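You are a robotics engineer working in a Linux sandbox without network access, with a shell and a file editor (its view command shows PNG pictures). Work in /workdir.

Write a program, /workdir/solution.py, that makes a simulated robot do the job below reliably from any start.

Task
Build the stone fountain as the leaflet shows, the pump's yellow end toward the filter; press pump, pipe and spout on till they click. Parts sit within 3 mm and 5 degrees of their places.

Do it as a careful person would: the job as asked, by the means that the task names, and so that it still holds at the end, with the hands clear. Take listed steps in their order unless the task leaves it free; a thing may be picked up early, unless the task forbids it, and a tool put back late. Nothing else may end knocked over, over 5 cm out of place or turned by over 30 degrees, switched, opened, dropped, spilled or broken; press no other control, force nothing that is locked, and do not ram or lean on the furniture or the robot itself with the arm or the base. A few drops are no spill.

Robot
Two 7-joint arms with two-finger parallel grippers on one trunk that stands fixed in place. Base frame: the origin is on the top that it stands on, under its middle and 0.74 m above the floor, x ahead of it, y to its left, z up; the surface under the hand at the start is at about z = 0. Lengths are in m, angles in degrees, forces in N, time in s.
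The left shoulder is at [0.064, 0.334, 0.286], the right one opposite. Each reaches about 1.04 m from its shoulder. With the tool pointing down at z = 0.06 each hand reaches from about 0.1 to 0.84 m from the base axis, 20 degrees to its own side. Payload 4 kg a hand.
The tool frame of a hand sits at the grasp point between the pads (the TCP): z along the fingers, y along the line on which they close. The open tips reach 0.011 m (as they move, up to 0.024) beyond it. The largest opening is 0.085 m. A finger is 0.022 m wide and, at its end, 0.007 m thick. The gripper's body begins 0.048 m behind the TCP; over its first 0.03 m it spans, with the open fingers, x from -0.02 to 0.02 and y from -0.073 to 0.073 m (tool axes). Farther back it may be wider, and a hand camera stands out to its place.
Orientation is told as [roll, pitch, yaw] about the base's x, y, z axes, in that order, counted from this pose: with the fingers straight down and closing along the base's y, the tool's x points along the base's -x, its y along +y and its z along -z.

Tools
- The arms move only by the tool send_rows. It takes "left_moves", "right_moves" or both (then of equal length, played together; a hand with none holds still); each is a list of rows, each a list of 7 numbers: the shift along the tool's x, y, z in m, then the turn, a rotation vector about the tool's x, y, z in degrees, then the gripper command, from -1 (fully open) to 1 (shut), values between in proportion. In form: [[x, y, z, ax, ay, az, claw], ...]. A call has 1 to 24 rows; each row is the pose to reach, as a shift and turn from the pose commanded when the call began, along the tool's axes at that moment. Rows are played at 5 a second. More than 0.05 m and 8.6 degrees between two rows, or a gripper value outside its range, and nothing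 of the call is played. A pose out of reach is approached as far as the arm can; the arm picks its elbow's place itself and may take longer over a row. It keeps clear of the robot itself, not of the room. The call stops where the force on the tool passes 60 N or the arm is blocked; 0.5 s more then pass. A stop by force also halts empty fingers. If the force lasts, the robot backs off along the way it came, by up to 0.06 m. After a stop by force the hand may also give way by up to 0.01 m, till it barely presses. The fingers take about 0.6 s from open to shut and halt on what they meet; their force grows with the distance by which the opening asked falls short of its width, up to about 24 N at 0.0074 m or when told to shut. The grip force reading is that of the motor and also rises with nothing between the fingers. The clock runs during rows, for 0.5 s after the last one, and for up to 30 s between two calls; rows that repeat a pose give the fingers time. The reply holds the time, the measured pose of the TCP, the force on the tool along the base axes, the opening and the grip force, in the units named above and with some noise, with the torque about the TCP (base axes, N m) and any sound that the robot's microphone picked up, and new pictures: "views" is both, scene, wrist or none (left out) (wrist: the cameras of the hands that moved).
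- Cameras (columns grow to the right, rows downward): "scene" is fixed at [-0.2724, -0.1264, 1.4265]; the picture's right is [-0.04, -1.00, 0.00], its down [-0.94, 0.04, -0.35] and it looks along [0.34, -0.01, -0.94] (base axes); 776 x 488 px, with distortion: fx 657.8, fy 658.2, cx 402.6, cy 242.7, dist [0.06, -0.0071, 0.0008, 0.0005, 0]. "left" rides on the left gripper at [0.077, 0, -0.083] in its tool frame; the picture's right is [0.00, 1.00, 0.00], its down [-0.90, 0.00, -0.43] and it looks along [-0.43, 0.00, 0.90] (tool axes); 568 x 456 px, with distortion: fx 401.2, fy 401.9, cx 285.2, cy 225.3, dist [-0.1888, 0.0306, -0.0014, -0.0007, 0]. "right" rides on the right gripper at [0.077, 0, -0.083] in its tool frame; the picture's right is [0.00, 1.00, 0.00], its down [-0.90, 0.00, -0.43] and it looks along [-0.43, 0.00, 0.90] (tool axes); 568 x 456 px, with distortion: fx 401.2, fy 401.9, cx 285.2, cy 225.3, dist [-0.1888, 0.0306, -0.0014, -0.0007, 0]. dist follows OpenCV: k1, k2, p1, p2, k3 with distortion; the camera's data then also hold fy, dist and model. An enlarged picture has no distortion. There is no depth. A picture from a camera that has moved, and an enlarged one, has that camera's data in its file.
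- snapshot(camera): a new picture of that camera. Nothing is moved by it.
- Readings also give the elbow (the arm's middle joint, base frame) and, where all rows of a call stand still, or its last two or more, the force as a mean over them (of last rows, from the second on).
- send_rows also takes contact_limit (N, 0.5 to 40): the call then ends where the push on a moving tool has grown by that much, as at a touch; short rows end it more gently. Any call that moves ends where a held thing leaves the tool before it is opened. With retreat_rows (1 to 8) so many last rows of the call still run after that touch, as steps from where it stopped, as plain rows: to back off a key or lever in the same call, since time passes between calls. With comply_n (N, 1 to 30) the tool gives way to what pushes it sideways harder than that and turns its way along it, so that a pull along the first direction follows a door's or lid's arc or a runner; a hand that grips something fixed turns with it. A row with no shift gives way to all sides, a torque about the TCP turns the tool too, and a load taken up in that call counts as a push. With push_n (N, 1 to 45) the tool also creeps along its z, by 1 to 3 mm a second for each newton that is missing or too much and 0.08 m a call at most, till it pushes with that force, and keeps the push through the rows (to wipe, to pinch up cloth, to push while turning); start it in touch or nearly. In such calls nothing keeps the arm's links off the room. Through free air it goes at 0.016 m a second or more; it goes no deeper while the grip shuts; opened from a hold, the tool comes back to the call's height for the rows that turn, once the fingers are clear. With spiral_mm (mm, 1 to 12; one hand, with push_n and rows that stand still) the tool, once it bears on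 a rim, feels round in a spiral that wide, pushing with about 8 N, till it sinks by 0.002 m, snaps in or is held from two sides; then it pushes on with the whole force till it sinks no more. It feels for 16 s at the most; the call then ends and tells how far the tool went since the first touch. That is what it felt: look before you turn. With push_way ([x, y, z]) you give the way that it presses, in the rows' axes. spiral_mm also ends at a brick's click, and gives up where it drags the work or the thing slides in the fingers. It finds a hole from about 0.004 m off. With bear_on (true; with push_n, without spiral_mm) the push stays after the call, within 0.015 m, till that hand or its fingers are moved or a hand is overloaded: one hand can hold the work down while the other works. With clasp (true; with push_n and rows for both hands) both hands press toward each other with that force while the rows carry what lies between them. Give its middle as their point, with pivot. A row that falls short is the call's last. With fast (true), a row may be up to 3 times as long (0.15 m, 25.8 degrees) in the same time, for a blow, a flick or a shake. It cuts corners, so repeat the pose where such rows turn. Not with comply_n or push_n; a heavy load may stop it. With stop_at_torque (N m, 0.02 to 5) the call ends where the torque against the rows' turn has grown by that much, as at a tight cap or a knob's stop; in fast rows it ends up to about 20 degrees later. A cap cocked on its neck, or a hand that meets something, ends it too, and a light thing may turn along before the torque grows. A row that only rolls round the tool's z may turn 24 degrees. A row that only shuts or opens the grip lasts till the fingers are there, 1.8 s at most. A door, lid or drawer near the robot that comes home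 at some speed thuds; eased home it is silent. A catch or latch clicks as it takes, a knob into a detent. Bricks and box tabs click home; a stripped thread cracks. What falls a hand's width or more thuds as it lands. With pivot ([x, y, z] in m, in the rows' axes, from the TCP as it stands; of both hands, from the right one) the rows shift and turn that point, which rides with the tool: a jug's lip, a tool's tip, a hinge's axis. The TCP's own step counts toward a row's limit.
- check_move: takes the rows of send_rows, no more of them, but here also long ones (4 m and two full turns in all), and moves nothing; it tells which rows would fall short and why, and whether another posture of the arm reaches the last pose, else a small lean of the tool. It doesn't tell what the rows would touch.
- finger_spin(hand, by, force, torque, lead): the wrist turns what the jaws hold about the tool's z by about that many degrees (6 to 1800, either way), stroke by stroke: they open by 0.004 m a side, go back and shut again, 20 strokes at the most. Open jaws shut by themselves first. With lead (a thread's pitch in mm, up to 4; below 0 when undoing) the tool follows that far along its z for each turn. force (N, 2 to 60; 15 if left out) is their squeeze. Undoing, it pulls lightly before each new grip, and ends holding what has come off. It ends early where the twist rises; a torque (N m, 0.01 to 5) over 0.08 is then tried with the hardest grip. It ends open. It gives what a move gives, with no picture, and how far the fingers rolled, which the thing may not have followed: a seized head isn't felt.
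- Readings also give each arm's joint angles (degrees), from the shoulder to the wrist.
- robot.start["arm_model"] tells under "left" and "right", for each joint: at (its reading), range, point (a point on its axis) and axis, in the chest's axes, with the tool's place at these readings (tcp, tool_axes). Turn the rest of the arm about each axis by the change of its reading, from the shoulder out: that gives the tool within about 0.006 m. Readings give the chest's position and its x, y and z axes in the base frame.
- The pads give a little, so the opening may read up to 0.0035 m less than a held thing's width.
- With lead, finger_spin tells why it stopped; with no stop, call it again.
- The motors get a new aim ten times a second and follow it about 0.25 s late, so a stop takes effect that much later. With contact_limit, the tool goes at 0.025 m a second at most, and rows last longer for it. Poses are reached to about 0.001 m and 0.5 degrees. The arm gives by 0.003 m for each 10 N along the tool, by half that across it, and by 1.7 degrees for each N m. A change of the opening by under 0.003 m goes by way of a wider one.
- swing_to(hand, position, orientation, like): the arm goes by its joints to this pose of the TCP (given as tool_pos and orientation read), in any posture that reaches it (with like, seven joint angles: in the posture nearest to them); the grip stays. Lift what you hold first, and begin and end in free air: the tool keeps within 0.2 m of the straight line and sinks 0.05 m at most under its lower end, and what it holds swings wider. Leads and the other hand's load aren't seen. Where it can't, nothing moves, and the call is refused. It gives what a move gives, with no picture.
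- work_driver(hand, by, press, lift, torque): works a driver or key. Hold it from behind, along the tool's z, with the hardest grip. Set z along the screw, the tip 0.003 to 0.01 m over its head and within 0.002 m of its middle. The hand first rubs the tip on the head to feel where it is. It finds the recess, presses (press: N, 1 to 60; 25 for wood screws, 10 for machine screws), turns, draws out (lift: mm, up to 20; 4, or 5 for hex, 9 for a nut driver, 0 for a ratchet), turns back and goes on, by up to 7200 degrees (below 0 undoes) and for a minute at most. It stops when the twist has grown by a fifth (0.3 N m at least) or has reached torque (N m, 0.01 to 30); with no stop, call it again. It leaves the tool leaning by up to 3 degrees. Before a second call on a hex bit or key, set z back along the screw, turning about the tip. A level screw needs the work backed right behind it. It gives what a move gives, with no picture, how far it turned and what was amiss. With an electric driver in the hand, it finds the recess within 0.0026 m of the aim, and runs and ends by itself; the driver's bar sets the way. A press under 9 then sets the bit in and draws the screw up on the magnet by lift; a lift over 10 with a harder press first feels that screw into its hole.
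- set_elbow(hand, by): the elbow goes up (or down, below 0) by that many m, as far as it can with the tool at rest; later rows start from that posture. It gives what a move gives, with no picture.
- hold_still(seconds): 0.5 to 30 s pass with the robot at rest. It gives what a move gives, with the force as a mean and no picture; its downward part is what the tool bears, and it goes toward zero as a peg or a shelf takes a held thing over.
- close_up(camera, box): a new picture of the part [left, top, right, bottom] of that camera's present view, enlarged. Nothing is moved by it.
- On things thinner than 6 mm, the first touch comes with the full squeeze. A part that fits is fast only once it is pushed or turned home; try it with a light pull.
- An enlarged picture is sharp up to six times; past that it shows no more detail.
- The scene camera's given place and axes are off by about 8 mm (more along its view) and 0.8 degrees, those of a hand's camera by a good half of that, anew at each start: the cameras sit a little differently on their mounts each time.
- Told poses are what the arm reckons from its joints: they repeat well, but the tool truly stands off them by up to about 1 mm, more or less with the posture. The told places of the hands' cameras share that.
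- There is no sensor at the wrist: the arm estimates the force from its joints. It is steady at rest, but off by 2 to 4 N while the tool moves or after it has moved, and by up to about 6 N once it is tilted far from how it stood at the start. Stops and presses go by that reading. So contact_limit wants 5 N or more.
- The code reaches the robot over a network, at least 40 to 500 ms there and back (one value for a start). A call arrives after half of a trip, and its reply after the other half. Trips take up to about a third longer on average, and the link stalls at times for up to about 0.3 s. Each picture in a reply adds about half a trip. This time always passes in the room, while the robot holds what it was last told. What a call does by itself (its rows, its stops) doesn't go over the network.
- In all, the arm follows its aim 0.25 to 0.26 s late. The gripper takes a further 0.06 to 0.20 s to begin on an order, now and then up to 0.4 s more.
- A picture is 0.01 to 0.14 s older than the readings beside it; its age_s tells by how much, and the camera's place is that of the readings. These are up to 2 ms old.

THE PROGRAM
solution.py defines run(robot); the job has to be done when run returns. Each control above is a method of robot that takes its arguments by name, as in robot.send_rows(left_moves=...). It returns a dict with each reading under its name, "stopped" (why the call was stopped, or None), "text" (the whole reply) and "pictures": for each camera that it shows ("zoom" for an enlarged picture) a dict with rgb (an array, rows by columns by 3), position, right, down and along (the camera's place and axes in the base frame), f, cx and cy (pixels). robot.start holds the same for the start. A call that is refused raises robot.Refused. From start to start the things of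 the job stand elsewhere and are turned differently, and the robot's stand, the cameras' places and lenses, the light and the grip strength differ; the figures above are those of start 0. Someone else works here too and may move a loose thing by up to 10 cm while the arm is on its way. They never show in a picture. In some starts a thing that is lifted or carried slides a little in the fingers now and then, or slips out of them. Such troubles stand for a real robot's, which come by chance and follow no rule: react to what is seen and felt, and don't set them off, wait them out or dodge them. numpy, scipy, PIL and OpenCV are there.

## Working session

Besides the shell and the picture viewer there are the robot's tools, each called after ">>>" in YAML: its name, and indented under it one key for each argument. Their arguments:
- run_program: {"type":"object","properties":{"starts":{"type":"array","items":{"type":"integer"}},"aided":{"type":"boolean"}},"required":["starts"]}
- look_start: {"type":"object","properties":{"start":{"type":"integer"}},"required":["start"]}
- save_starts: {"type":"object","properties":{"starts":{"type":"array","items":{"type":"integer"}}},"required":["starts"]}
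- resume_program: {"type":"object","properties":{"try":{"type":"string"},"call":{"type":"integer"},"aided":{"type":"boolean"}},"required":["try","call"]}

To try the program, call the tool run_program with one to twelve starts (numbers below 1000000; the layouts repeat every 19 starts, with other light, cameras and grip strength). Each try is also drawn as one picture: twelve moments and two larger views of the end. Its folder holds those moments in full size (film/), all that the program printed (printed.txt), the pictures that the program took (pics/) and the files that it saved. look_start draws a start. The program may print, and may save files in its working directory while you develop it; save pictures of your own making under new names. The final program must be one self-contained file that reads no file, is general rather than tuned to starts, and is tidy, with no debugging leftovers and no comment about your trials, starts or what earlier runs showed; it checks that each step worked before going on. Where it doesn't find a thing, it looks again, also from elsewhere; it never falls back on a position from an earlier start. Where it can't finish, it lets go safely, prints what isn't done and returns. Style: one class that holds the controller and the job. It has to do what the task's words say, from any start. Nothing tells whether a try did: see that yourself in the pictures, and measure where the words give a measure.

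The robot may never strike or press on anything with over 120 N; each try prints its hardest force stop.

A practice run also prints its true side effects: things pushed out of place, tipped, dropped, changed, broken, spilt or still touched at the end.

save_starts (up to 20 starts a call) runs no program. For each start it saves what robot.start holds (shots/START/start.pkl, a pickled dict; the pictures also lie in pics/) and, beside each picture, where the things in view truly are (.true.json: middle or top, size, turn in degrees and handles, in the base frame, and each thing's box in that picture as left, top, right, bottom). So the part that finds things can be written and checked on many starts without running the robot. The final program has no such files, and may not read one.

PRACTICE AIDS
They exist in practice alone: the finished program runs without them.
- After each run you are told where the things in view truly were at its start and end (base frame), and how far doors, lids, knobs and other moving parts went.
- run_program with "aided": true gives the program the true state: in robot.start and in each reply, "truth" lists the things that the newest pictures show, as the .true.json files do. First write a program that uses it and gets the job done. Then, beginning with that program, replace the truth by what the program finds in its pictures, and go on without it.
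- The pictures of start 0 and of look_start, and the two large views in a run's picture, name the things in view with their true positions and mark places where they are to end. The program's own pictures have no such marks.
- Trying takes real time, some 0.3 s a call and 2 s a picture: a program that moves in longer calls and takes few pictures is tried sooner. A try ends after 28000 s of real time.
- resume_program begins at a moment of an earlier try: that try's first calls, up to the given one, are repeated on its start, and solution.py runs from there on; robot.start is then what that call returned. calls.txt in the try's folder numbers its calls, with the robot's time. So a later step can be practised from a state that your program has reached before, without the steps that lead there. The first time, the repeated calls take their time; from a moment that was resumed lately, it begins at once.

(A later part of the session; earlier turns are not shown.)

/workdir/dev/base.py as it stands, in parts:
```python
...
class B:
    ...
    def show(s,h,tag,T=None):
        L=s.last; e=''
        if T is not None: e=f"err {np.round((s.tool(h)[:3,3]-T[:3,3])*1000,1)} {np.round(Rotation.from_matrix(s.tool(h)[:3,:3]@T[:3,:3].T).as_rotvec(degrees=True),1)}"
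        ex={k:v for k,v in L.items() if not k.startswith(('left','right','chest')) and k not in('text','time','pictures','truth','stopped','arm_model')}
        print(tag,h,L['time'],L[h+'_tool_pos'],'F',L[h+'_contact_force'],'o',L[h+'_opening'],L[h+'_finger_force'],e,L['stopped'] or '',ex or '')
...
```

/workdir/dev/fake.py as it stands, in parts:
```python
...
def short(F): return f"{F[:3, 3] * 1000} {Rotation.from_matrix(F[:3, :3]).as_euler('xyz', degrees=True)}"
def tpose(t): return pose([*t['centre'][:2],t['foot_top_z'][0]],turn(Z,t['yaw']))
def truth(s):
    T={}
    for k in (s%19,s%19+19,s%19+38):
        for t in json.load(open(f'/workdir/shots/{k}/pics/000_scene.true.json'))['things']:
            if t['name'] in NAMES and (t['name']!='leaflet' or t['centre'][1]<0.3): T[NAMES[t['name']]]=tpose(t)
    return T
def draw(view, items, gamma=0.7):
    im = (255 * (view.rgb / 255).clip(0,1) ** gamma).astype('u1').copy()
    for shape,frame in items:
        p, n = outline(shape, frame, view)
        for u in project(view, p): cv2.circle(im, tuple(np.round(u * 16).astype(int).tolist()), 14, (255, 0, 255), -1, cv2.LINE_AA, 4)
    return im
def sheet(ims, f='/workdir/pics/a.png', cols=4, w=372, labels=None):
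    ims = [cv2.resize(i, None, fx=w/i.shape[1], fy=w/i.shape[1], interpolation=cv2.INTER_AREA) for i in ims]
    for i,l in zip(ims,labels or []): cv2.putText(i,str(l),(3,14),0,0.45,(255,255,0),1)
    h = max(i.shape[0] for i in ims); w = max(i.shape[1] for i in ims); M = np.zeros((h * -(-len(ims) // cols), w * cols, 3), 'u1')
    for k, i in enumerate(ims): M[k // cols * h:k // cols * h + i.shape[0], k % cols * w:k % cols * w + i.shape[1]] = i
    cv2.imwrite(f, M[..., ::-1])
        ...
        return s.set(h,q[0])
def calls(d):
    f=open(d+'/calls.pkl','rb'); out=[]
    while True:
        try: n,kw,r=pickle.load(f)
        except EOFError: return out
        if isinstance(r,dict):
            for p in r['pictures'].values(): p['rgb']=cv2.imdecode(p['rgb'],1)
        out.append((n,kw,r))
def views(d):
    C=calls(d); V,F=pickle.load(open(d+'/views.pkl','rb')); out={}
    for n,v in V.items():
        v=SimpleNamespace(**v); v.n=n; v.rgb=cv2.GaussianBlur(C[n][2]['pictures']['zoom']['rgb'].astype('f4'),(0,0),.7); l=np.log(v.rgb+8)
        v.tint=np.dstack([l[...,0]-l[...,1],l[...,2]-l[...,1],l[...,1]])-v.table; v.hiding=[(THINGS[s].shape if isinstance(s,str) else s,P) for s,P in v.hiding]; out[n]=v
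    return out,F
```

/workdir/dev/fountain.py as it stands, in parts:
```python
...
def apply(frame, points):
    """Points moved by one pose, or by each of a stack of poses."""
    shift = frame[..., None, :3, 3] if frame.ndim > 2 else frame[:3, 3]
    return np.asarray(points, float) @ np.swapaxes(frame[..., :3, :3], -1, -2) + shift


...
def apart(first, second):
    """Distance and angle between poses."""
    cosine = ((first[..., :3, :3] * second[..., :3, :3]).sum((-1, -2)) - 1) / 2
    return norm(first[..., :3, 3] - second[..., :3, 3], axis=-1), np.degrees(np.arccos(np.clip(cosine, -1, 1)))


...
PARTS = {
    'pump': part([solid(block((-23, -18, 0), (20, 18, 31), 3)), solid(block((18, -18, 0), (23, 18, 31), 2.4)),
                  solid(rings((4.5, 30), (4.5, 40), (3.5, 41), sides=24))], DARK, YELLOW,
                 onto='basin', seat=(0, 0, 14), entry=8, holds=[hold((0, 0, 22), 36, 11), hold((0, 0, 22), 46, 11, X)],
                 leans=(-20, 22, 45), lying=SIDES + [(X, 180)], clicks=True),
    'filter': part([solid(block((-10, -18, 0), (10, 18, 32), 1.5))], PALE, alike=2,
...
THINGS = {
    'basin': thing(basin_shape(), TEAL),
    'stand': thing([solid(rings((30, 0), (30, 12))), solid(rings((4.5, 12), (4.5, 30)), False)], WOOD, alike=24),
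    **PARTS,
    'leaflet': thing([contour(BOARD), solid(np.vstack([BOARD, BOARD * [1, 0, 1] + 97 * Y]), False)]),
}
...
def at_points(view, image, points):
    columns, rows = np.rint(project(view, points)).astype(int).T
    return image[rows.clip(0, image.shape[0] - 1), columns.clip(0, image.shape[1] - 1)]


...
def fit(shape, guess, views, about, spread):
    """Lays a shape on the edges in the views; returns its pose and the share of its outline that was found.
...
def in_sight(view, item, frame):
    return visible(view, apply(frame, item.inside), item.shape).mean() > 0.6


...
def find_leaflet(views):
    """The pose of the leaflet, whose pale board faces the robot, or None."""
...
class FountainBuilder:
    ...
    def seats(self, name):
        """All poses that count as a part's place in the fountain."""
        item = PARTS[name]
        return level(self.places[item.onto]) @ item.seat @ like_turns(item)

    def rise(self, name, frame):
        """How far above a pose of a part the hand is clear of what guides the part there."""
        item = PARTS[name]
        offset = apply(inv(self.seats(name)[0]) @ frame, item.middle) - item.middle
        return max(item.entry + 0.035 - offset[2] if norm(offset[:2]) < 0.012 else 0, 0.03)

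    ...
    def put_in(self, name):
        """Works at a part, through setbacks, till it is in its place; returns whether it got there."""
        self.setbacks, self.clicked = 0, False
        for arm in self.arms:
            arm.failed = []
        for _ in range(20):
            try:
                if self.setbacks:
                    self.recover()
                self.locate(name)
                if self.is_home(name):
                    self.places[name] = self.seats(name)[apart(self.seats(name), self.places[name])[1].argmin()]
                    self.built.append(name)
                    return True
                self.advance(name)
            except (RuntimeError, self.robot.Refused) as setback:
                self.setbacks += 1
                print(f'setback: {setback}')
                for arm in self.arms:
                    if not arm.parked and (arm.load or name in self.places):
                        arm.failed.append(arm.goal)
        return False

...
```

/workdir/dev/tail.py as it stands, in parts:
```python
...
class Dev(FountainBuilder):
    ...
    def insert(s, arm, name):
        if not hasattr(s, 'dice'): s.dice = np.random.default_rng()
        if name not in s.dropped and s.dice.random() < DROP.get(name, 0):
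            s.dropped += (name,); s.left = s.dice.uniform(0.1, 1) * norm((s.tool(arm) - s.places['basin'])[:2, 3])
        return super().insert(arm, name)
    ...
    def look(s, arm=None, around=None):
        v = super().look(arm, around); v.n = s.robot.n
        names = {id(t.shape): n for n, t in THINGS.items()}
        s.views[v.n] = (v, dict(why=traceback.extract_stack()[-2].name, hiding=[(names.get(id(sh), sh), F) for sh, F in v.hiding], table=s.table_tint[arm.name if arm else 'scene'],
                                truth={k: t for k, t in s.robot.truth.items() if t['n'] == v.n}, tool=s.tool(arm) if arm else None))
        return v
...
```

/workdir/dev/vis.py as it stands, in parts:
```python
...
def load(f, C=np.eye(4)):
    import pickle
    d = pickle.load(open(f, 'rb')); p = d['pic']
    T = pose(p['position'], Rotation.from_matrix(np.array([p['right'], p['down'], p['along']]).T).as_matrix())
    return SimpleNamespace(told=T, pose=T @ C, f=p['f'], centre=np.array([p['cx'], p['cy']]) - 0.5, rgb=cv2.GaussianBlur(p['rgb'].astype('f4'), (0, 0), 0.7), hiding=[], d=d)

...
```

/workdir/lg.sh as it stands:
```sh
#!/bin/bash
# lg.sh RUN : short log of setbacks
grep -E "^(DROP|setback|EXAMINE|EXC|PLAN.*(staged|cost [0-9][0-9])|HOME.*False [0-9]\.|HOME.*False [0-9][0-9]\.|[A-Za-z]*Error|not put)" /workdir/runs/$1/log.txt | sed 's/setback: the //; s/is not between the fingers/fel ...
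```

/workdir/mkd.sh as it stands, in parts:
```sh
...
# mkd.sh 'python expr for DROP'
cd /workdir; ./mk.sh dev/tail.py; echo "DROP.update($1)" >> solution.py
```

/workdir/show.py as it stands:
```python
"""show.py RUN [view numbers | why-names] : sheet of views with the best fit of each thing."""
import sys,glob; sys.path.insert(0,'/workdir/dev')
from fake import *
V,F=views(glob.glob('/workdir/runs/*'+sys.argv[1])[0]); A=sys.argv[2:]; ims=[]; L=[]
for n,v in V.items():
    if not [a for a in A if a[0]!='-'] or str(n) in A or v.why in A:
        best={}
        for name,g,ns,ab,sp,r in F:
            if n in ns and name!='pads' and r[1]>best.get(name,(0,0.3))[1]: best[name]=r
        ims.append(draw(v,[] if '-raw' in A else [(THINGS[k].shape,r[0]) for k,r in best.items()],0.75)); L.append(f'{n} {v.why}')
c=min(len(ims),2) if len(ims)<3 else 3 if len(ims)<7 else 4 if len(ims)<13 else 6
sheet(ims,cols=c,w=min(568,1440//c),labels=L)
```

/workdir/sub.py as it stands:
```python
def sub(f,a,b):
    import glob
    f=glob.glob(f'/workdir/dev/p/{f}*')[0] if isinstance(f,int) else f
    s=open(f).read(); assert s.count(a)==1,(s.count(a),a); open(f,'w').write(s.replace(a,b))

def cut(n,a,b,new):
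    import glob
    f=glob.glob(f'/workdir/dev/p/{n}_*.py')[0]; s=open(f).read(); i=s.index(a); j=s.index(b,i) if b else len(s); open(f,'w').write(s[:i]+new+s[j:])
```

>>> run_program:
  starts: [21,22,23,25,7,8]
  aided: true

```text
start 21: the program ran to its end; ended at 543 s after 282 calls; force stops 0; side effects: none; picture: runs/025_start21/film.png
truly, at the start (base frame, m): fountain basin middle [0.375, 0.03, 0.032], turned -89.0 degrees; filter block middle [0.13, 0.274, 0.016], turned 137.0 degrees; basin cover middle [0.407, 0.386, 0.01], turned -164.0 degrees; large black stone middle [0.384, -0.212, 0.012], turned -18.0 degrees; red stone middle [0.158, -0.023, 0.011], turned -11.0 degrees; green stone middle [0.432, -0.354, 0.01], turned 9.0 degrees; small white stone middle [0.064, -0.204, 0.009], turned -8.0 degrees; cordless pump middle [0.505, 0.215, 0.021], turned -133.0 degrees; copper pipe middle [0.366, 0.196, 0.071], turned 89.0 degrees; copper spout middle [0.474, -0.189, 0.012], turned -3.0 degrees; leaflet middle [0.627, -0.058, 0.133], turned -91.0 degrees; peg stand middle [0.366, 0.196, 0.015], turned 89.0 degrees
truly, at the end (base frame, m): fountain basin middle [0.375, 0.03, 0.032], turned -89.0 degrees; filter block middle [0.13, 0.274, 0.016], turned 137.0 degrees; basin cover middle [0.407, 0.386, 0.01], turned -164.0 degrees; large black stone middle [0.384, -0.212, 0.012], turned -18.0 degrees; red stone middle [0.158, -0.023, 0.011], turned -11.0 degrees; green stone middle [0.432, -0.354, 0.01], turned 9.0 degrees; small white stone middle [0.064, -0.204, 0.009], turned -8.0 degrees; cordless pump middle [0.375, 0.03, 0.035], turned -89.0 degrees; copper pipe middle [0.366, 0.196, 0.071], turned 89.0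 degrees; copper spout middle [0.474, -0.189, 0.012], turned -3.0 degrees
built; 1; cpu 162; setback: no hand can take the filter and put it in; setback: no hand can take the filter and put it in; setback: no hand can take the filter and put it in; setback: no hand can take the filter and put it in; setback: no hand can take the filter and put it in; setback: no hand can take the filter and put it in; setback: no hand can take the filter and put it in; setback: no hand can take the filter and put it in; setback: no hand can take the filter and put it in; setback: no hand can take the filter and put it in; setback: no hand can take the filter and put it in; setback: no hand can take the filter and put it in

start 22: the program ran to its end; ended at 781 s after 458 calls; force stops 0; side effects: none; picture: runs/025_start22/film.png
truly, at the start (base frame, m): fountain basin middle [0.347, -0.19, 0.032], turned -90.0 degrees; filter block middle [0.165, -0.124, 0.016], turned 6.0 degrees; basin cover middle [0.262, 0.192, 0.01], turned -108.0 degrees; large black stone middle [0.423, -0.532, 0.012], turned -51.0 degrees; red stone middle [0.295, -0.389, 0.011], turned -4.0 degrees; small white stone middle [0.18, -0.252, 0.009], turned -126.0 degrees; cordless pump middle [0.523, 0.082, 0.021], turned 30.0 degrees; copper pipe middle [0.325, -0.007, 0.071], turned 96.0 degrees; copper spout middle [0.447, -0.033, 0.012], turned 98.0 degrees; leaflet middle [0.621, -0.24, 0.133], turned -90.0 degrees; peg stand middle [0.325, -0.007, 0.015], turned 96.0 degrees
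truly, at the end (base frame, m): fountain basin middle [0.347, -0.19, 0.032], turned -90.0 degrees; basin cover middle [0.347, -0.19, 0.062], turned -105.0 degrees; large black stone middle [0.346, -0.19, 0.083], turned 15.0 degrees; red stone middle [0.346, -0.19, 0.105], turned 40.0 degrees; green stone middle [0.348, -0.19, 0.125], turned -5.0 degrees; small white stone middle [0.348, -0.19, 0.144], turned 25.0 degrees; cordless pump middle [0.347, -0.19, 0.035], turned -90.0 degrees; copper pipe middle [0.347, -0.19, 0.105], turned 116.0 degrees; copper spout middle [0.347, -0.19, 0.167], turned 77.0 degrees
built; 9; cpu 112; pump fell; filter fell; setback: no hand can take the filter and put it in; white stone fell; spout fell; the fountain is built

start 23: the program did not end by itself; ended at 505 s after 310 calls; force stops 0; side effects: none; picture: runs/025_start23/film.png
truly, at the start (base frame, m): fountain basin middle [0.367, -0.086, 0.032], turned -101.0 degrees; filter block middle [0.115, 0.179, 0.016], turned -107.0 degrees; basin cover middle [0.453, 0.337, 0.01], turned 171.0 degrees; large black stone middle [0.422, -0.357, 0.012], turned 92.0 degrees; red stone middle [0.172, -0.224, 0.011], turned 167.0 degrees; green stone middle [0.302, -0.374, 0.01], turned 85.0 degrees; small white stone middle [0.273, -0.273, 0.009], turned 74.0 degrees; cordless pump middle [0.287, 0.261, 0.021], turned -141.0 degrees; copper pipe middle [0.265, 0.096, 0.071], turned 93.0 degrees; copper spout middle [0.483, -0.254, 0.012], turned -38.0 degrees; leaflet middle [0.63, -0.191, 0.133], turned -91.0 degrees; peg stand middle [0.265, 0.096, 0.015], turned 93.0 degrees
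truly, at the end (base frame, m): fountain basin middle [0.367, -0.086, 0.032], turned -101.0 degrees; filter block middle [0.311, -0.057, 0.03], turned 133.0 degrees; basin cover middle [0.453, 0.337, 0.01], turned 171.0 degrees; large black stone middle [0.422, -0.357, 0.012], turned 92.0 degrees; red stone middle [0.172, -0.224, 0.011], turned 167.0 degrees; green stone middle [0.302, -0.374, 0.01], turned 85.0 degrees; small white stone middle [0.273, -0.273, 0.009], turned 74.0 degrees; cordless pump middle [0.367, -0.086, 0.035], turned -101.0 degrees; copper pipe middle [0.265, 0.096, 0.071], turned 93.0 degrees; copper spout middle [0.483, -0.254, 0.012], turned -38.0 degrees; leaflet middle [0.63, -0.191, 0.133], turned -91.0 degrees

start 25: the program ran to its end; ended at 530 s after 307 calls; force stops 0; side effects: none; picture: runs/025_start25/film.png
truly, at the start (base frame, m): fountain basin middle [0.373, -0.106, 0.032], turned -102.0 degrees; filter block middle [0.199, 0.248, 0.016], turned 106.0 degrees; basin cover middle [0.562, 0.281, 0.01], turned -102.0 degrees; large black stone middle [0.405, -0.506, 0.012], turned -117.0 degrees; red stone middle [0.189, -0.328, 0.011], turned -121.0 degrees; green stone middle [0.294, -0.415, 0.01], turned -175.0 degrees; small white stone middle [0.457, -0.317, 0.009], turned -81.0 degrees; cordless pump middle [0.231, 0.186, 0.021], turned -107.0 degrees; copper pipe middle [0.393, 0.129, 0.071], turned 70.0 degrees; copper spout middle [0.165, -0.068, 0.012], turned -108.0 degrees; leaflet middle [0.621, -0.14, 0.133], turned -90.0 degrees; peg stand middle [0.393, 0.129, 0.015], turned 70.0 degrees
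truly, at the end (base frame, m): fountain basin middle [0.373, -0.106, 0.032], turned -102.0 degrees; filter block middle [0.268, -0.034, 0.016], turned 125.0 degrees; basin cover middle [0.562, 0.281, 0.01], turned -102.0 degrees; large black stone middle [0.405, -0.506, 0.012], turned -117.0 degrees; red stone middle [0.189, -0.328, 0.011], turned -121.0 degrees; green stone middle [0.294, -0.415, 0.01], turned -175.0 degrees; small white stone middle [0.246, 0.328, 0.009], turned 99.0 degrees; cordless pump middle [0.373, -0.106, 0.035], turned -101.0 degrees; copper pipe middle [0.393, 0.129, 0.071], turned 70.0 degrees; copper spout middle [0.165, -0.068, 0.012], turned -108.0 degrees
built; 1; cpu 110; pump is not where the hand went; filter fell; filter fell; setback: no hand can take the filter and put it in; setback: no hand can take the filter and put it in; setback: no hand can take the filter and put it in; setback: no hand can take the filter and put it in; setback: no hand can take the filter and put it in; filter has gone from its place; filter has gone from its place; filter has gone from its place; filter sits askew in the fingers

start 7: the program ran to its end; ended at 797 s after 509 calls; force stops 0; side effects: fountain green was dropped, not set down; fountain red was dropped, not set down; fountain black was dropped, not set down; picture: runs/025_start7/film.png
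truly, at the start (base frame, m): fountain basin middle [0.379, -0.08, 0.032], turned -91.0 degrees; filter block middle [0.138, 0.206, 0.016], turned 77.0 degrees; basin cover middle [0.496, 0.278, 0.01], turned -18.0 degrees; large black stone middle [0.368, -0.335, 0.012], turned -115.0 degrees; red stone middle [0.176, -0.272, 0.011], turned -45.0 degrees; green stone middle [0.203, -0.437, 0.01], turned -111.0 degrees; small white stone middle [0.466, -0.252, 0.009], turned 162.0 degrees; cordless pump middle [0.217, 0.049, 0.021], turned -142.0 degrees; copper pipe middle [0.299, 0.109, 0.071], turned 95.0 degrees; copper spout middle [0.452, -0.354, 0.012], turned 147.0 degrees; peg stand middle [0.299, 0.109, 0.015], turned 95.0 degrees; leaflet middle [0.615, -0.141, 0.133], turned -92.0 degrees
truly, at the end (base frame, m): fountain basin middle [0.379, -0.08, 0.032], turned -91.0 degrees; basin cover middle [0.379, -0.079, 0.062], turned -76.0 degrees; large black stone middle [0.38, -0.08, 0.083], turned -76.0 degrees; red stone middle [0.38, -0.079, 0.105], turned -51.0 degrees; green stone middle [0.38, -0.081, 0.125], turned -95.0 degrees; small white stone middle [0.379, -0.08, 0.144], turned -65.0 degrees; copper pipe middle [0.379, -0.08, 0.105], turned 45.0 degrees; copper spout middle [0.379, -0.08, 0.167], turned 159.0 degrees
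built; 9; cpu 107; pump fell; filter is not where the hand went; pipe fell; pipe is not to be found; black stone fell; red stone fell; green stone fell; left arm has no clear way; left arm has no clear way; the fountain is built

start 8: the program did not end by itself; ended at 442 s after 217 calls; force stops 0; side effects: none; picture: runs/025_start8/film.png
truly, at the start (base frame, m): fountain basin middle [0.364, -0.086, 0.032], turned -86.0 degrees; filter block middle [0.193, -0.063, 0.016], turned -56.0 degrees; basin cover middle [0.409, 0.269, 0.01], turned 13.0 degrees; large black stone middle [0.334, -0.528, 0.012], turned -107.0 degrees; red stone middle [0.185, -0.292, 0.011], turned -44.0 degrees; green stone middle [0.302, -0.268, 0.01], turned -127.0 degrees; small white stone middle [0.444, -0.261, 0.009], turned -178.0 degrees; cordless pump middle [0.157, -0.173, 0.021], turned -5.0 degrees; copper pipe middle [0.351, 0.09, 0.071], turned 98.0 degrees; copper spout middle [0.292, -0.349, 0.012], turned 65.0 degrees; leaflet middle [0.63, -0.254, 0.133], turned -89.0 degrees; peg stand middle [0.351, 0.09, 0.015], turned 98.0 degrees
truly, at the end (base frame, m): fountain basin middle [0.364, -0.086, 0.032], turned -86.0 degrees; filter block middle [0.309, -0.094, 0.024], turned 31.0 degrees; basin cover middle [0.409, 0.269, 0.01], turned 13.0 degrees; large black stone middle [0.334, -0.528, 0.012], turned -107.0 degrees; red stone middle [0.185, -0.292, 0.011], turned -44.0 degrees; green stone middle [0.302, -0.268, 0.01], turned -127.0 degrees; small white stone middle [0.444, -0.261, 0.009], turned -178.0 degrees; cordless pump middle [0.364, -0.086, 0.035], turned -86.0 degrees; copper pipe middle [0.351, 0.09, 0.071],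 turned 98.0 degrees; copper spout middle [0.292, -0.349, 0.012], turned 65.0 degrees; leaflet middle [0.63, -0.254, 0.133], turned -89.0 degrees; peg stand middle [0.351, 0.09, 0.015], turned 98.0 degrees
```

```bash
cd /workdir && python3 - <<'E'
import sys; sys.path.insert(0,'/workdir')
from sub import sub, cut
sub(8,"self.seats(name)[apart(self.seats(name), self.places[name])[1].argmin()]","self.seats(name)[0]")
s=open('dev/tail.py').read()
s=s.replace("s.views[v.n] = (v, dict(","s.views[v.n] = (SimpleNamespace(pose=v.pose, f=v.f, centre=v.centre, balls=v.balls) if len(s.views) > 8 else v, dict(")
open('dev/tail.py','w').write(s)
E
for r in 22 23 25 7 8; do echo "== $r"; ./lg.sh 025_start$r 24; done; tail -3 runs/025_start23/printed.txt; grep -m3 "HOME filter" runs/025_start21/log.txt
```

```text
== 22
DROP pump [ 0.38 -0.14  0.14]
pump fell
EXAMINE 42 pump [ 0.35 -0.19 -0.  ] True err [ 0.36  0.27 -0.22] yaw -0.4 tilt 0.3/0 foot 0.014
HOME pump False 56.1mm 47.3deg err [ 0.36  0.27 -0.22] yaw -0.4 tilt 0.3/0 foot 0.014
DROP filter [ 0.27 -0.12  0.14]
filter fell
EXAMINE 98 filter [ 0.52 -0.26  0.01] True err [ 214.71 -211.54  -10.85] yaw -30.8 tilt 87.0/90 foot 0.014
setback: no hand can take the filter and put it in
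EXAMINE 107 filter [ 0.53 -0.27  0.01] False 
EXAMINE 115 filter [ 0.52 -0.35  0.02] False 
EXAMINE 124 filter [ 0.35 -0.19  0.  ] True err [-0.4   0.21  0.51] yaw 0.2 tilt 89.8/90 foot 0.014
HOME filter False 90.7mm 93.7deg err [-0.4   0.21  0.51] yaw 0.2 tilt 89.8/90 foot 0.014
PLAN filter right cost 21.8 lean 15 staged w32 [ 21.  21.   0. 125. -24.  38. 119.] 17.3s
PLAN filter right cost 13.7 lean -41 staged w20 [74. 53.  0. 78.  7. 90.  8.] 3.2s
PLAN white stone left cost 13.5 lean -6 direct w40 [  76.   47.   -0.   76.   -6.   54. -125.] 0.2s
DROP white stone [ 0.2  -0.23  0.11]
white stone fell
EXAMINE 373 white stone [ 0.2  -0.23  0.01] True err [-0.3  -0.8  -0.38] yaw 0.3 tilt 1.5/0 foot 0.0
DROP spout [ 0.4  -0.13  0.18]
spout fell
EXAMINE 430 spout [ 0.35 -0.19 -0.  ] True err [ 0.3   0.16 -0.27] yaw -6.0 tilt 0.9/0 foot 0.056
== 23
DROP pump [0.37 0.04 0.14]
pump fell
EXAMINE 40 pump [0.42 0.11 0.01] True err [-0.47 -1.62 -1.53] yaw -0.4 tilt 90.2/90 foot 0.0
PLAN pump right cost 13.3 lean -27 staged w46 [65. 46.  0. 85. 34. 54. 69.] 1.4s
pump fell
EXAMINE 66 pump [-0.24  0.21  0.01] False 
EXAMINE 74 pump [0.07 0.64 0.01] False 
EXAMINE 81 pump [0.25 0.25 0.01] True err [ 0.08 -0.4  -0.07] yaw 0.3 tilt 1.2/0 foot 0.0
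pump has gone from its place
EXAMINE 98 pump [0.42 0.3  0.01] True err [-4.79  0.55 -8.14] yaw 0.9 tilt 100.5/0 foot 0.0
PLAN pump right cost 20.3 lean 15 staged w46 [ 58.  58.  -0.  54. -16.  71. 101.] 9.3s
PLAN pump right cost 17.8 lean -27 staged w46 [62. 60.  0. 53. 25. 80. 60.] 1.4s
fingers are not round the pump
PLAN pump right cost 14.5 lean -41 staged w46 [ 82.  73.  53.  44. -11.  88.  75.] 1.7s
pump slid in the fingers
EXAMINE 148 pump [0.47 0.12 0.01] True err [-0.03 -1.   -2.52] yaw -0.2 tilt 2.0/0 foot 0.0
DROP filter [ 0.32 -0.06  0.19]
filter fell
EXAMINE 204 filter [ 0.55 -0.3   0.01] True err [ 231.65 -237.57  -15.9 ] yaw 46.5 tilt 2.6/0 foot 0.014
setback: no hand can take the filter and put it in
EXAMINE 212 filter [ 0.56 -0.3   0.01] True err [ 232.71 -237.63  -10.74] yaw 46.6 tilt 87.9/0 foot 0.014
setback: no hand can take the filter and put it in
EXAMINE 220 filter [ 0.59 -0.33  0.01] True err [ 231.81 -229.93  -37.92] yaw 46.3 tilt 5.8/0 foot 0.014
setback: no hand can take the filter and put it in
== 25
pump is not where the hand went
filter fell
EXAMINE 81 filter [0.2  0.27 0.01] True err [-1.12  0.34 -0.31] yaw 16.6 tilt 88.1/90 foot 0.0
PLAN filter right cost 11.0 lean 50 staged w36 [ 38.  51. -33. 114.  42. -18.   7.] 2.5s
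DROP filter [ 0.26 -0.03  0.15]
filter fell
EXAMINE 127 filter [0.52 0.01 0.01] False 
EXAMINE 134 filter [ 0.26 -0.03  0.01] True err [-1.58  0.61 -0.36] yaw -0.4 tilt 0.8/180 foot 0.0
setback: no hand can take the filter and put it in
EXAMINE 142 filter [ 0.52 -0.02  0.01] True err [285.29  83.51  29.23] yaw 61.1 tilt 22.9/180 foot 0.0
setback: no hand can take the filter and put it in
EXAMINE 150 filter [ 0.53 -0.27  0.01] True err [ 268.32 -206.34  -21.26] yaw 53.9 tilt 79.7/180 foot 0.0
setback: no hand can take the filter and put it in
EXAMINE 158 filter [ 0.53 -0.22  0.01] True err [ 188.29 -280.44   -7.95] yaw 41.0 tilt 66.5/180 foot 0.0
setback: no hand can take the filter and put it in
EXAMINE 166 filter [ 0.53 -0.2   0.01] False 
EXAMINE 173 filter [ 0.46 -0.33  0.  ] True err [ 278.16 -305.12   -2.77] yaw -35.0 tilt 60.6/180 foot 0.0
setback: no hand can take the filter and put it in
EXAMINE 181 filter [ 0.53 -0.24  0.01] True err [ 187.08 -277.54  -12.41] yaw -21.7 tilt 27.9/180 foot 0.0
filter has gone from its place
EXAMINE 196 filter [ 0.53 -0.29  0.01] True err [ 187.84 -281.89  -10.94] yaw -35.2 tilt 58.8/180 foot 0.0
PLAN filter right cost 14.9 lean -13 direct w36 [ 13.  31.   0. 113.  20.  41.  62.] 0.3s
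filter has gone from its place
EXAMINE 213 filter [ 0.53 -0.27  0.01] True err [ 190.48 -282.03   -6.78] yaw -28.3 tilt 41.3/180 foot 0.0
== 7
pump fell
EXAMINE 36 pump [0.22 0.05 0.01] True err [ 0.39  0.86 -0.76] yaw -0.2 tilt 0.4/0 foot 0.0
filter is not where the hand went
DROP pipe [ 0.35 -0.    0.21]
pipe fell
EXAMINE 127 pipe [ 0.38 -0.08  0.  ] False 
EXAMINE 140 pipe [0.36 0.08 0.01] False 
EXAMINE 149 pipe [0.4  0.12 0.01] False 
EXAMINE 165 pipe [0.43 0.51 0.01] False 
EXAMINE 172 pipe [0.5  0.28 0.  ] False 
pipe is not to be found
EXAMINE 181 pipe [ 0.38 -0.08  0.  ] True err [-0.21  0.12 -0.4 ] yaw -1.0 tilt 0.3/0 foot 0.014
HOME pipe False 87.3mm 6.2deg err [-0.21  0.12 -0.4 ] yaw -1.0 tilt 0.3/0 foot 0.014
DROP black stone [ 0.38 -0.3   0.18]
black stone fell
EXAMINE 258 black stone [ 0.37 -0.29  0.01] True err [-0.49  0.03 -1.26] yaw 0.2 tilt 3.5/0 foot 0.0
PLAN red stone right cost 10.9 lean 43 direct w52 [-47.  42. -39. 136.   2.  46. 142.] 0.1s
DROP red stone [ 0.26 -0.24  0.16]
red stone fell
EXAMINE 315 red stone [ 0.27 -0.24  0.01] True err [-1.26 -0.69 -0.78] yaw -0.1 tilt 2.3/0 foot 0.0
DROP green stone [ 0.36 -0.22  0.18]
green stone fell
EXAMINE 372 green stone [ 0.36 -0.22  0.01] True err [ 1.72  2.18 -0.91] yaw -0.5 tilt 3.7/0 foot 0.0
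      2 left arm has no clear way
== 8
filter has gone from its place
EXAMINE 82 filter [ 0.19 -0.06  0.01] True err [ 0.9  -1.18 -0.8 ] yaw -0.2 tilt 0.7/0 foot 0.0
filter has gone from its place
EXAMINE 106 filter [ 0.19 -0.06  0.01] True err [ 0.61 -0.88 -0.27] yaw -0.2 tilt 0.1/0 foot 0.0
filter has gone from its place
EXAMINE 126 filter [ 0.19 -0.06  0.01] True err [ 0.98 -0.99  0.51] yaw -0.3 tilt 0.1/0 foot 0.0
DROP filter [ 0.3  -0.14  0.14]
filter fell
EXAMINE 151 filter [ 0.53 -0.22  0.01] True err [ 136.66 -166.41  -15.22] yaw -70.9 tilt 72.3/90 foot 0.014
setback: no hand can take the filter and put it in
EXAMINE 159 filter [ 0.53 -0.15  0.01] True err [ 138.51 -170.7   -21.59] yaw 8.6 tilt 56.8/90 foot 0.014
setback: no hand can take the filter and put it in
EXAMINE 167 filter [ 0.53 -0.14  0.01] True err [234.41 -11.74 -27.49] yaw -29.9 tilt 11.2/90 foot 0.014
setback: no hand can take the filter and put it in
EXAMINE 175 filter [ 0.53 -0.14  0.01] True err [251.    31.61   0.06] yaw -12.4 tilt 22.5/90 foot 0.014
setback: no hand can take the filter and put it in
EXAMINE 184 filter [ 0.53 -0.14  0.01] True err [234.44  -4.14 -33.81] yaw -29.5 tilt 48.6/90 foot 0.014
setback: no hand can take the filter and put it in
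EXAMINE 193 filter [ 0.53 -0.14  0.01] True err [ 138.57 -169.83  -18.31] yaw -66.8 tilt 82.6/90 foot 0.014
setback: no hand can take the filter and put it in
EXAMINE 201 filter [ 0.53 -0.14  0.01] True err [ 139.03 -170.88  -21.94] yaw -41.0 tilt 61.9/90 foot 0.014
setback: no hand can take the filter and put it in
EXAMINE 209 filter [ 0.53 -0.15  0.01] True err [ 138.25 -170.43  -17.51] yaw -86.3 tilt 43.5/90 foot 0.014
setback: no hand can take the filter and put it in
HOME filter False 221.4mm 113.8deg err [ 413.1  -444.67  -23.11] yaw 42.3 tilt 89.5/0 foot 0.0
HOME filter False 226.1mm 89.1deg err [ 418.82 -446.41  -12.78] yaw 36.1 tilt 88.7/0 foot 0.0
HOME filter False 244.9mm 64.1deg err [ 421.19 -439.87   -1.06] yaw -47.3 tilt 64.1/0 foot 0.0
```

```bash
cd /workdir && grep -E "SURVEY|PLAN" runs/025_start8/log.txt | sed -n '/PLAN filter/,$p' | cut -c1-150| head -14; grep -B4 -A1 "no clear way" runs/025_start7/log.txt | cut -c1-150; grep -E "PLAN filter|HOME filter|EXAM" runs/025_start21/log.txt | head -3
```

```text
PLAN filter left cost 3.3 lean 8 direct w36 [ 73.  26.  -0. 117.   5.  30. -21.] 1.4s
SURVEY 64 lost [] new [] moved [] filter [0.89] err [ 0.53 -0.81  0.  ] yaw -0.0 tilt 0.0/0 foot 0.0
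SURVEY 66 lost [] new [] moved [] filter [0.86] err [ 0.5 -0.5  0. ] yaw 0.1 tilt 0.0/0 foot 0.0
SURVEY 68 lost ['filter'] new [] moved [] filter [0.87] 
SURVEY 72 lost [] new [] moved []
PLAN filter left cost 4.5 lean 8 direct w36 [ 73.  26.  -0. 117.   6.  30. -22.] 1.3s
SURVEY 87 lost [] new [] moved [] filter [0.89] err [ 0.23  0.01 -0.8 ] yaw 0.1 tilt 0.7/0 foot 0.0
SURVEY 89 lost [] new [] moved [] filter [0.87] err [ 0.35 -0.37 -0.8 ] yaw -0.2 tilt 0.7/0 foot 0.0
SURVEY 91 lost ['filter'] new [] moved [] filter [0.87] 
SURVEY 95 lost [] new [] moved []
PLAN filter left cost 4.2 lean 8 direct w36 [ 73.  26.  -0. 117.   5.  30. -21.] 1.3s
SURVEY 108 lost [] new [] moved [] filter [0.89] err [ 0.35 -0.66 -0.27] yaw 0.3 tilt 0.1/0 foot 0.0
SURVEY 110 lost [] new [] moved [] filter [0.87] err [ 0.21 -0.43 -0.27] yaw -0.2 tilt 0.1/0 foot 0.0
SURVEY 112 lost ['filter'] new [] moved [] filter [0.85] 
SURVEY 378 lost [] new [] moved [] green stone [0.8] err [ 1.67  1.11 -0.91] yaw -0.9 tilt 3.7/0 foot 0.0
  [379] t609 send_ l [ 358.6 -223.    26.1] F[2.3, -1.3, 1.4] o46.7/27    
  [380] t610 send_ l [ 358.  -222.6   55. ] F[1.5, 1.3, -0.6] o46.7/27    
LOAD 381 green stone [0.73 0.73 0.73] change [0.03 0.74 0.05] [ 0.08 -2.01  0.17] err [1.42 0.99 0.18] yaw -0.8 tilt 3.6/0 foot 0.029
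setback: the left arm has no clear way
setback: the left arm has no clear way
  [382] t623 swing l [ 346.  -274.5   66. ] F[0.1, 2.2, 0.3] o46.7/27  dq 1 q [ 78  59   8  59  18  59 -95]  
EXAMINE 67 filter [ 0.53 -0.07  0.01] True err [ 413.1  -444.67  -23.11] yaw 42.3 tilt 89.5/0 foot 0.0
HOME filter False 221.4mm 113.8deg err [ 413.1  -444.67  -23.11] yaw 42.3 tilt 89.5/0 foot 0.0
EXAMINE 75 filter [ 0.53 -0.1   0.01] True err [ 418.82 -446.41  -12.78] yaw 36.1 tilt 88.7/0 foot 0.0
```

```bash
cd /workdir && cat > /tmp/v.py <<'E'
import sys; sys.path.insert(0,'/workdir/dev')
from fake import *
C=calls('/workdir/runs/025_start8'); ims=[C[n][2]['pictures']['zoom']['rgb'] for n in (66,68)]; L=[66,68]
del C
V,F=views('/workdir/runs/025_start21')
for n,v in V.items():
    if 'filter' in v.truth and n<60:
        s=[round(float(f[5][1]),2) for f in F if f[0]=='filter' and n in f[2]]; P=tpose(v.truth['filter']); t=at_points(v,v.tint,apply(P,PARTS['filter'].inside))
        print(n,v.why,s,in_sight(v,PARTS['filter'],P),np.percentile(t,[25,50,75],axis=0).ravel(),v.table); ims.append(draw(v,[],1)); L.append(n)
sheet(ims[:6],cols=3,w=480,labels=L)
E
python3 /tmp/v.py
```

```text
3 get_ready [] False [-0.01 -0.    0.12 -0.    0.    0.12  0.01  0.    0.13] [-0.15  0.05  4.81]
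5 get_ready [] False [ 0.   -0.    0.24  0.   -0.    0.26  0.01  0.    0.27] [-0.15  0.05  4.88]
7 get_ready [0.54] False [0.01 0.   0.22 0.01 0.   0.22 0.01 0.   0.22] [-0.15  0.05  4.89]
10 get_ready [] False [ 0.16 -0.15 -1.04  0.17 -0.14 -1.    0.18 -0.13 -0.08] [-0.15  0.08  5.15]
12 get_ready [] False [ 0.12 -0.14 -1.17  0.14 -0.13 -1.11  0.15 -0.1  -0.01] [-0.15  0.08  5.1 ]
14 get_ready [] True [ 0.08 -0.17 -0.28  0.15 -0.14  0.32  0.16 -0.1   0.43] [-0.15  0.08  5.1 ]
16 overviews [] False [ 0.13 -0.15 -1.18  0.15 -0.13 -1.13  0.16 -0.11  0.16] [-0.15  0.08  5.02]
18 overviews [] True [ 0.09 -0.17 -0.25  0.15 -0.15  0.38  0.17 -0.11  0.45] [-0.15  0.08  5.07]
20 overviews [] False [ 0.16 -0.15 -1.04  0.17 -0.14 -1.    0.18 -0.13 -0.11] [-0.15  0.08  5.13]
22 overviews [0.36] True [ 0.14 -0.19 -0.14  0.18 -0.16  0.3   0.21 -0.12  0.41] [-0.16  0.09  5.08]
25 overviews [] False [-0.   -0.    0.23  0.   -0.    0.25  0.01 -0.    0.26] [-0.15  0.05  4.83]
27 overviews [] False [ 0.   -0.    0.23  0.   -0.    0.23  0.   -0.    0.23] [-0.15  0.05  4.91]
29 overviews [0.41] False [0.01 0.   0.09 0.01 0.   0.1  0.01 0.01 0.11] [-0.16  0.05  4.74]
31 overviews [] False [ 0.04 -0.11 -1.25  0.05 -0.08 -0.91  0.08 -0.07 -0.58] [-0.17  0.05  4.89]
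34 approach [] False [ 0.59 -0.49 -1.04  0.59 -0.49 -1.04  0.59 -0.49 -1.04] [-0.16  0.08  5.  ]
36 approach [] False [ 0.04 -0.01  0.18  0.04 -0.01  0.18  0.04 -0.01  0.18] [-0.16  0.08  5.02]
38 approach [] False [ 0.56 -0.56 -0.1   0.56 -0.56 -0.1   0.56 -0.56 -0.1 ] [-0.16  0.08  4.98]
41 measure_load [] False [ 0.02 -0.03  0.09  0.02 -0.03  0.09  0.02 -0.03  0.09] [-0.17  0.09  4.98]
45 measure_load [] False [ 0.16 -0.17 -1.41  0.16 -0.17 -1.41  0.16 -0.17 -1.41] [-0.17  0.09  4.98]
47 look_from_sides [] False [ 0.02 -0.14 -0.58  0.02 -0.14 -0.58  0.02 -0.14 -0.58] [-0.17  0.09  4.98]
49 look_from_sides [] False [ 0.2  -0.21 -1.38  0.2  -0.21 -1.38  0.2  -0.21 -1.38] [-0.17  0.09  4.98]
51 measure_load [] False [ 0.11 -0.21 -1.36  0.11 -0.21 -1.36  0.11 -0.21 -1.36] [-0.17  0.09  4.98]
59 let_go [] False [-0.3  -0.1  -1.13 -0.3  -0.1  -1.13 -0.3  -0.1  -1.13] [-0.17  0.09  4.98]
```

View /workdir/pics/a.png

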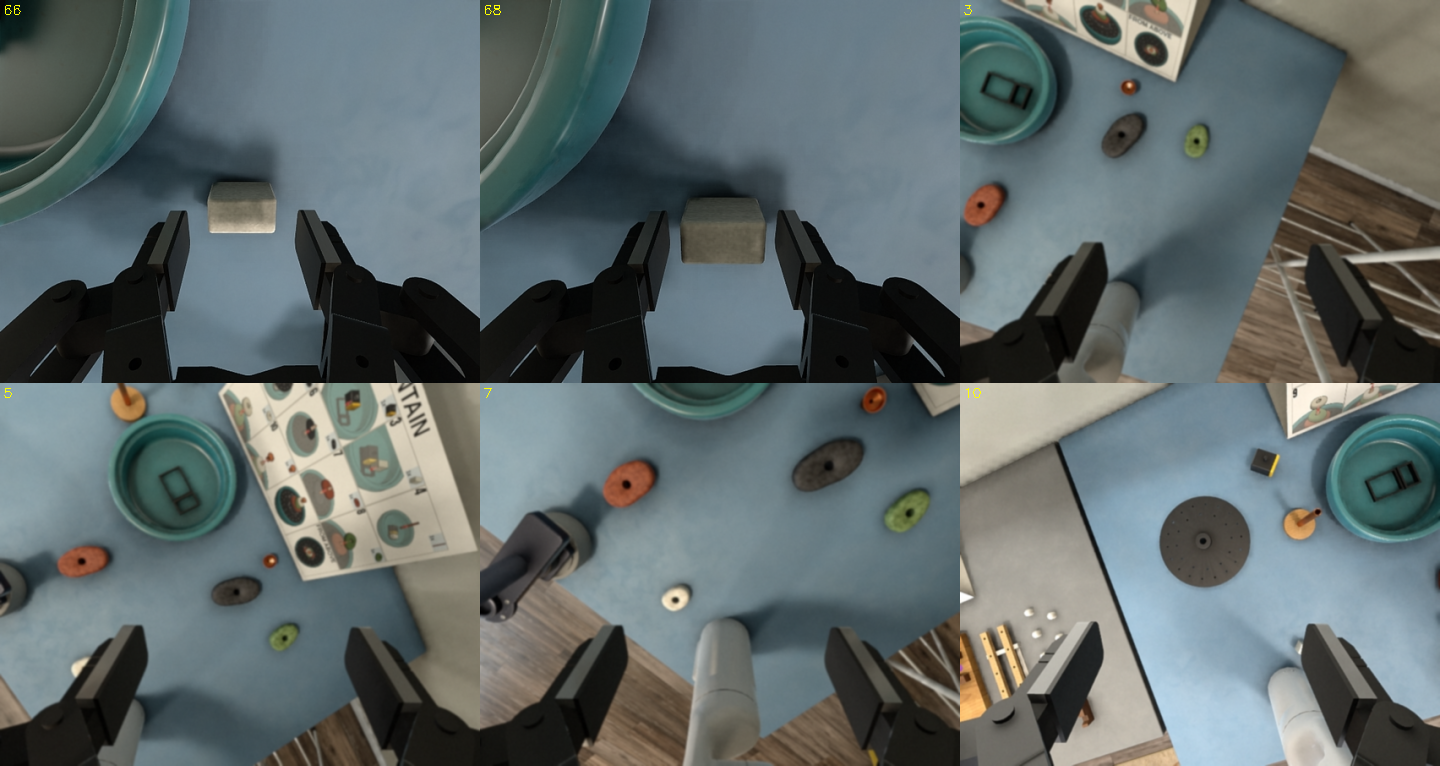

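```bash
cd /workdir && cat > /tmp/v.py <<'E'
import sys,glob,re; sys.path.insert(0,'/workdir/dev')
from fake import *
T={};Fa={}
for d in sorted(glob.glob('/workdir/runs/02[015]_*')):
    try: V,F=pickle.load(open(d+'/views.pkl','rb'))
    except Exception: continue
    for l in open(d+'/log.txt'):
        m=re.match(r'EXAMINE (\d+) (.*?) \[.*True err \[(.*?)\]',l)
        if m:
            e=norm(np.array(m[3].split(),float)); s=max(f[5][1] for f in F if int(m[1]) in f[2] and f[0]==m[2])
            (T if e<20 else Fa).setdefault(m[2],[]).append(round(float(s),2))
print(T);print(Fa)
for d in sorted(glob.glob('/workdir/runs/021_*'))+['/workdir/runs/025_start7']:
    V,F=views(d,20); vs=[v for v in V.values() if v.why=='get_ready']; P=truth(int(d.split('start')[1]))['leaflet']
    for v in vs: v.hiding=v.hiding[:1]
    g=find_leaflet(vs); f,s=fit(THINGS['leaflet'].shape,g,vs,g,(6,6,0.5,0.2,0.2,2)); print(d[-7:],short(inv(P)@g),short(inv(P)@f),round(s,2))
E
python3 - <<'E'
s=open('/workdir/dev/fake.py').read()
s=s.replace("def calls(d):","def calls(d,decode=True):").replace("if isinstance(r,dict):\n            for p","if isinstance(r,dict) and decode:\n            for p")
s=s.replace("def views(d):\n    C=calls(d);","def views(d,only=None):\n    only=range(only) if isinstance(only,int) else only\n    C=calls(d,False);").replace("    for n,v in V.items():\n","    for n,v in V.items():\n        if only is not None and n not in only and v['why'] not in only: continue\n").replace("C[n][2]['pictures']['zoom']['rgb'].astype","cv2.imdecode(C[n][2]['pictures']['zoom']['rgb'],1).astype")
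open('/workdir/dev/fake.py','w').write(s)
s=open('/workdir/show.py').read()
s=s.replace("[0]); A=sys.argv[2:];","[0],[int(a) if a.isdigit() else a for a in sys.argv[2:]]); A=sys.argv[2:];")
open('/workdir/show.py','w').write(s)
E
python3 /tmp/v.py
```

```text
{'red stone': [0.88, 0.9, 0.91, 0.89], 'pipe': [0.8, 0.76, 0.79, 0.78, 0.79, 0.81, 0.79, 0.77, 0.8, 0.86], 'cover': [0.91, 0.91, 0.91, 0.91, 0.91, 0.92, 0.9, 0.91, 0.91, 0.91, 0.92, 0.91, 0.91], 'green stone': [0.87, 0.9, 0.87, 0.87, 0.88], 'pump': [0.88, 0.85], 'filter': [0.9, 0.86, 0.87, 0.78, 0.81, 0.85], 'white stone': [0.9], 'spout': [0.86], 'black stone': [0.81]}
{'pipe': [0.51], 'filter': [0.66, 0.66, 0.52, 0.56, 0.66, 0.66, 0.66, 0.64, 0.62, 0.68, 0.74, 0.68, 0.62, 0.6, 0.72, 0.61, 0.66, 0.61, 0.62, 0.59, 0.56, 0.53, 0.69, 0.66, 0.72, 0.63, 0.72, 0.61, 0.61]}
_start0 [-1.07  3.98  0.  ] [0. 0. 1.] [ 0.08 -0.81  3.22] [ 0.72 -0.14  0.  ] 0.87
_start2 [1.95 3.03 0.  ] [0. 0. 1.] [ 0.54  2.55 -0.38] [ 1.15 -0.23 -0.17] 0.85
_start4 [-3.   -0.05  0.  ] [0. 0. 1.] [-1.7   2.41  2.27] [1.06 0.15 0.85] 0.82
_start5 [ 4. -1.  0.] [0. 0. 0.] [0.51 1.95 0.51] [0.99 0.03 0.29] 0.85
_start6 [-0.  1.  0.] [0. 0. 0.] [-0.28  2.3   0.8 ] [ 1.34 -0.06 -0.11] 0.85
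_start7 [-0.96 -1.03  0.  ] [ 0.  0. -2.] [1.61 0.56 1.17] [ 1.23 -0.48 -0.02] 0.8
```

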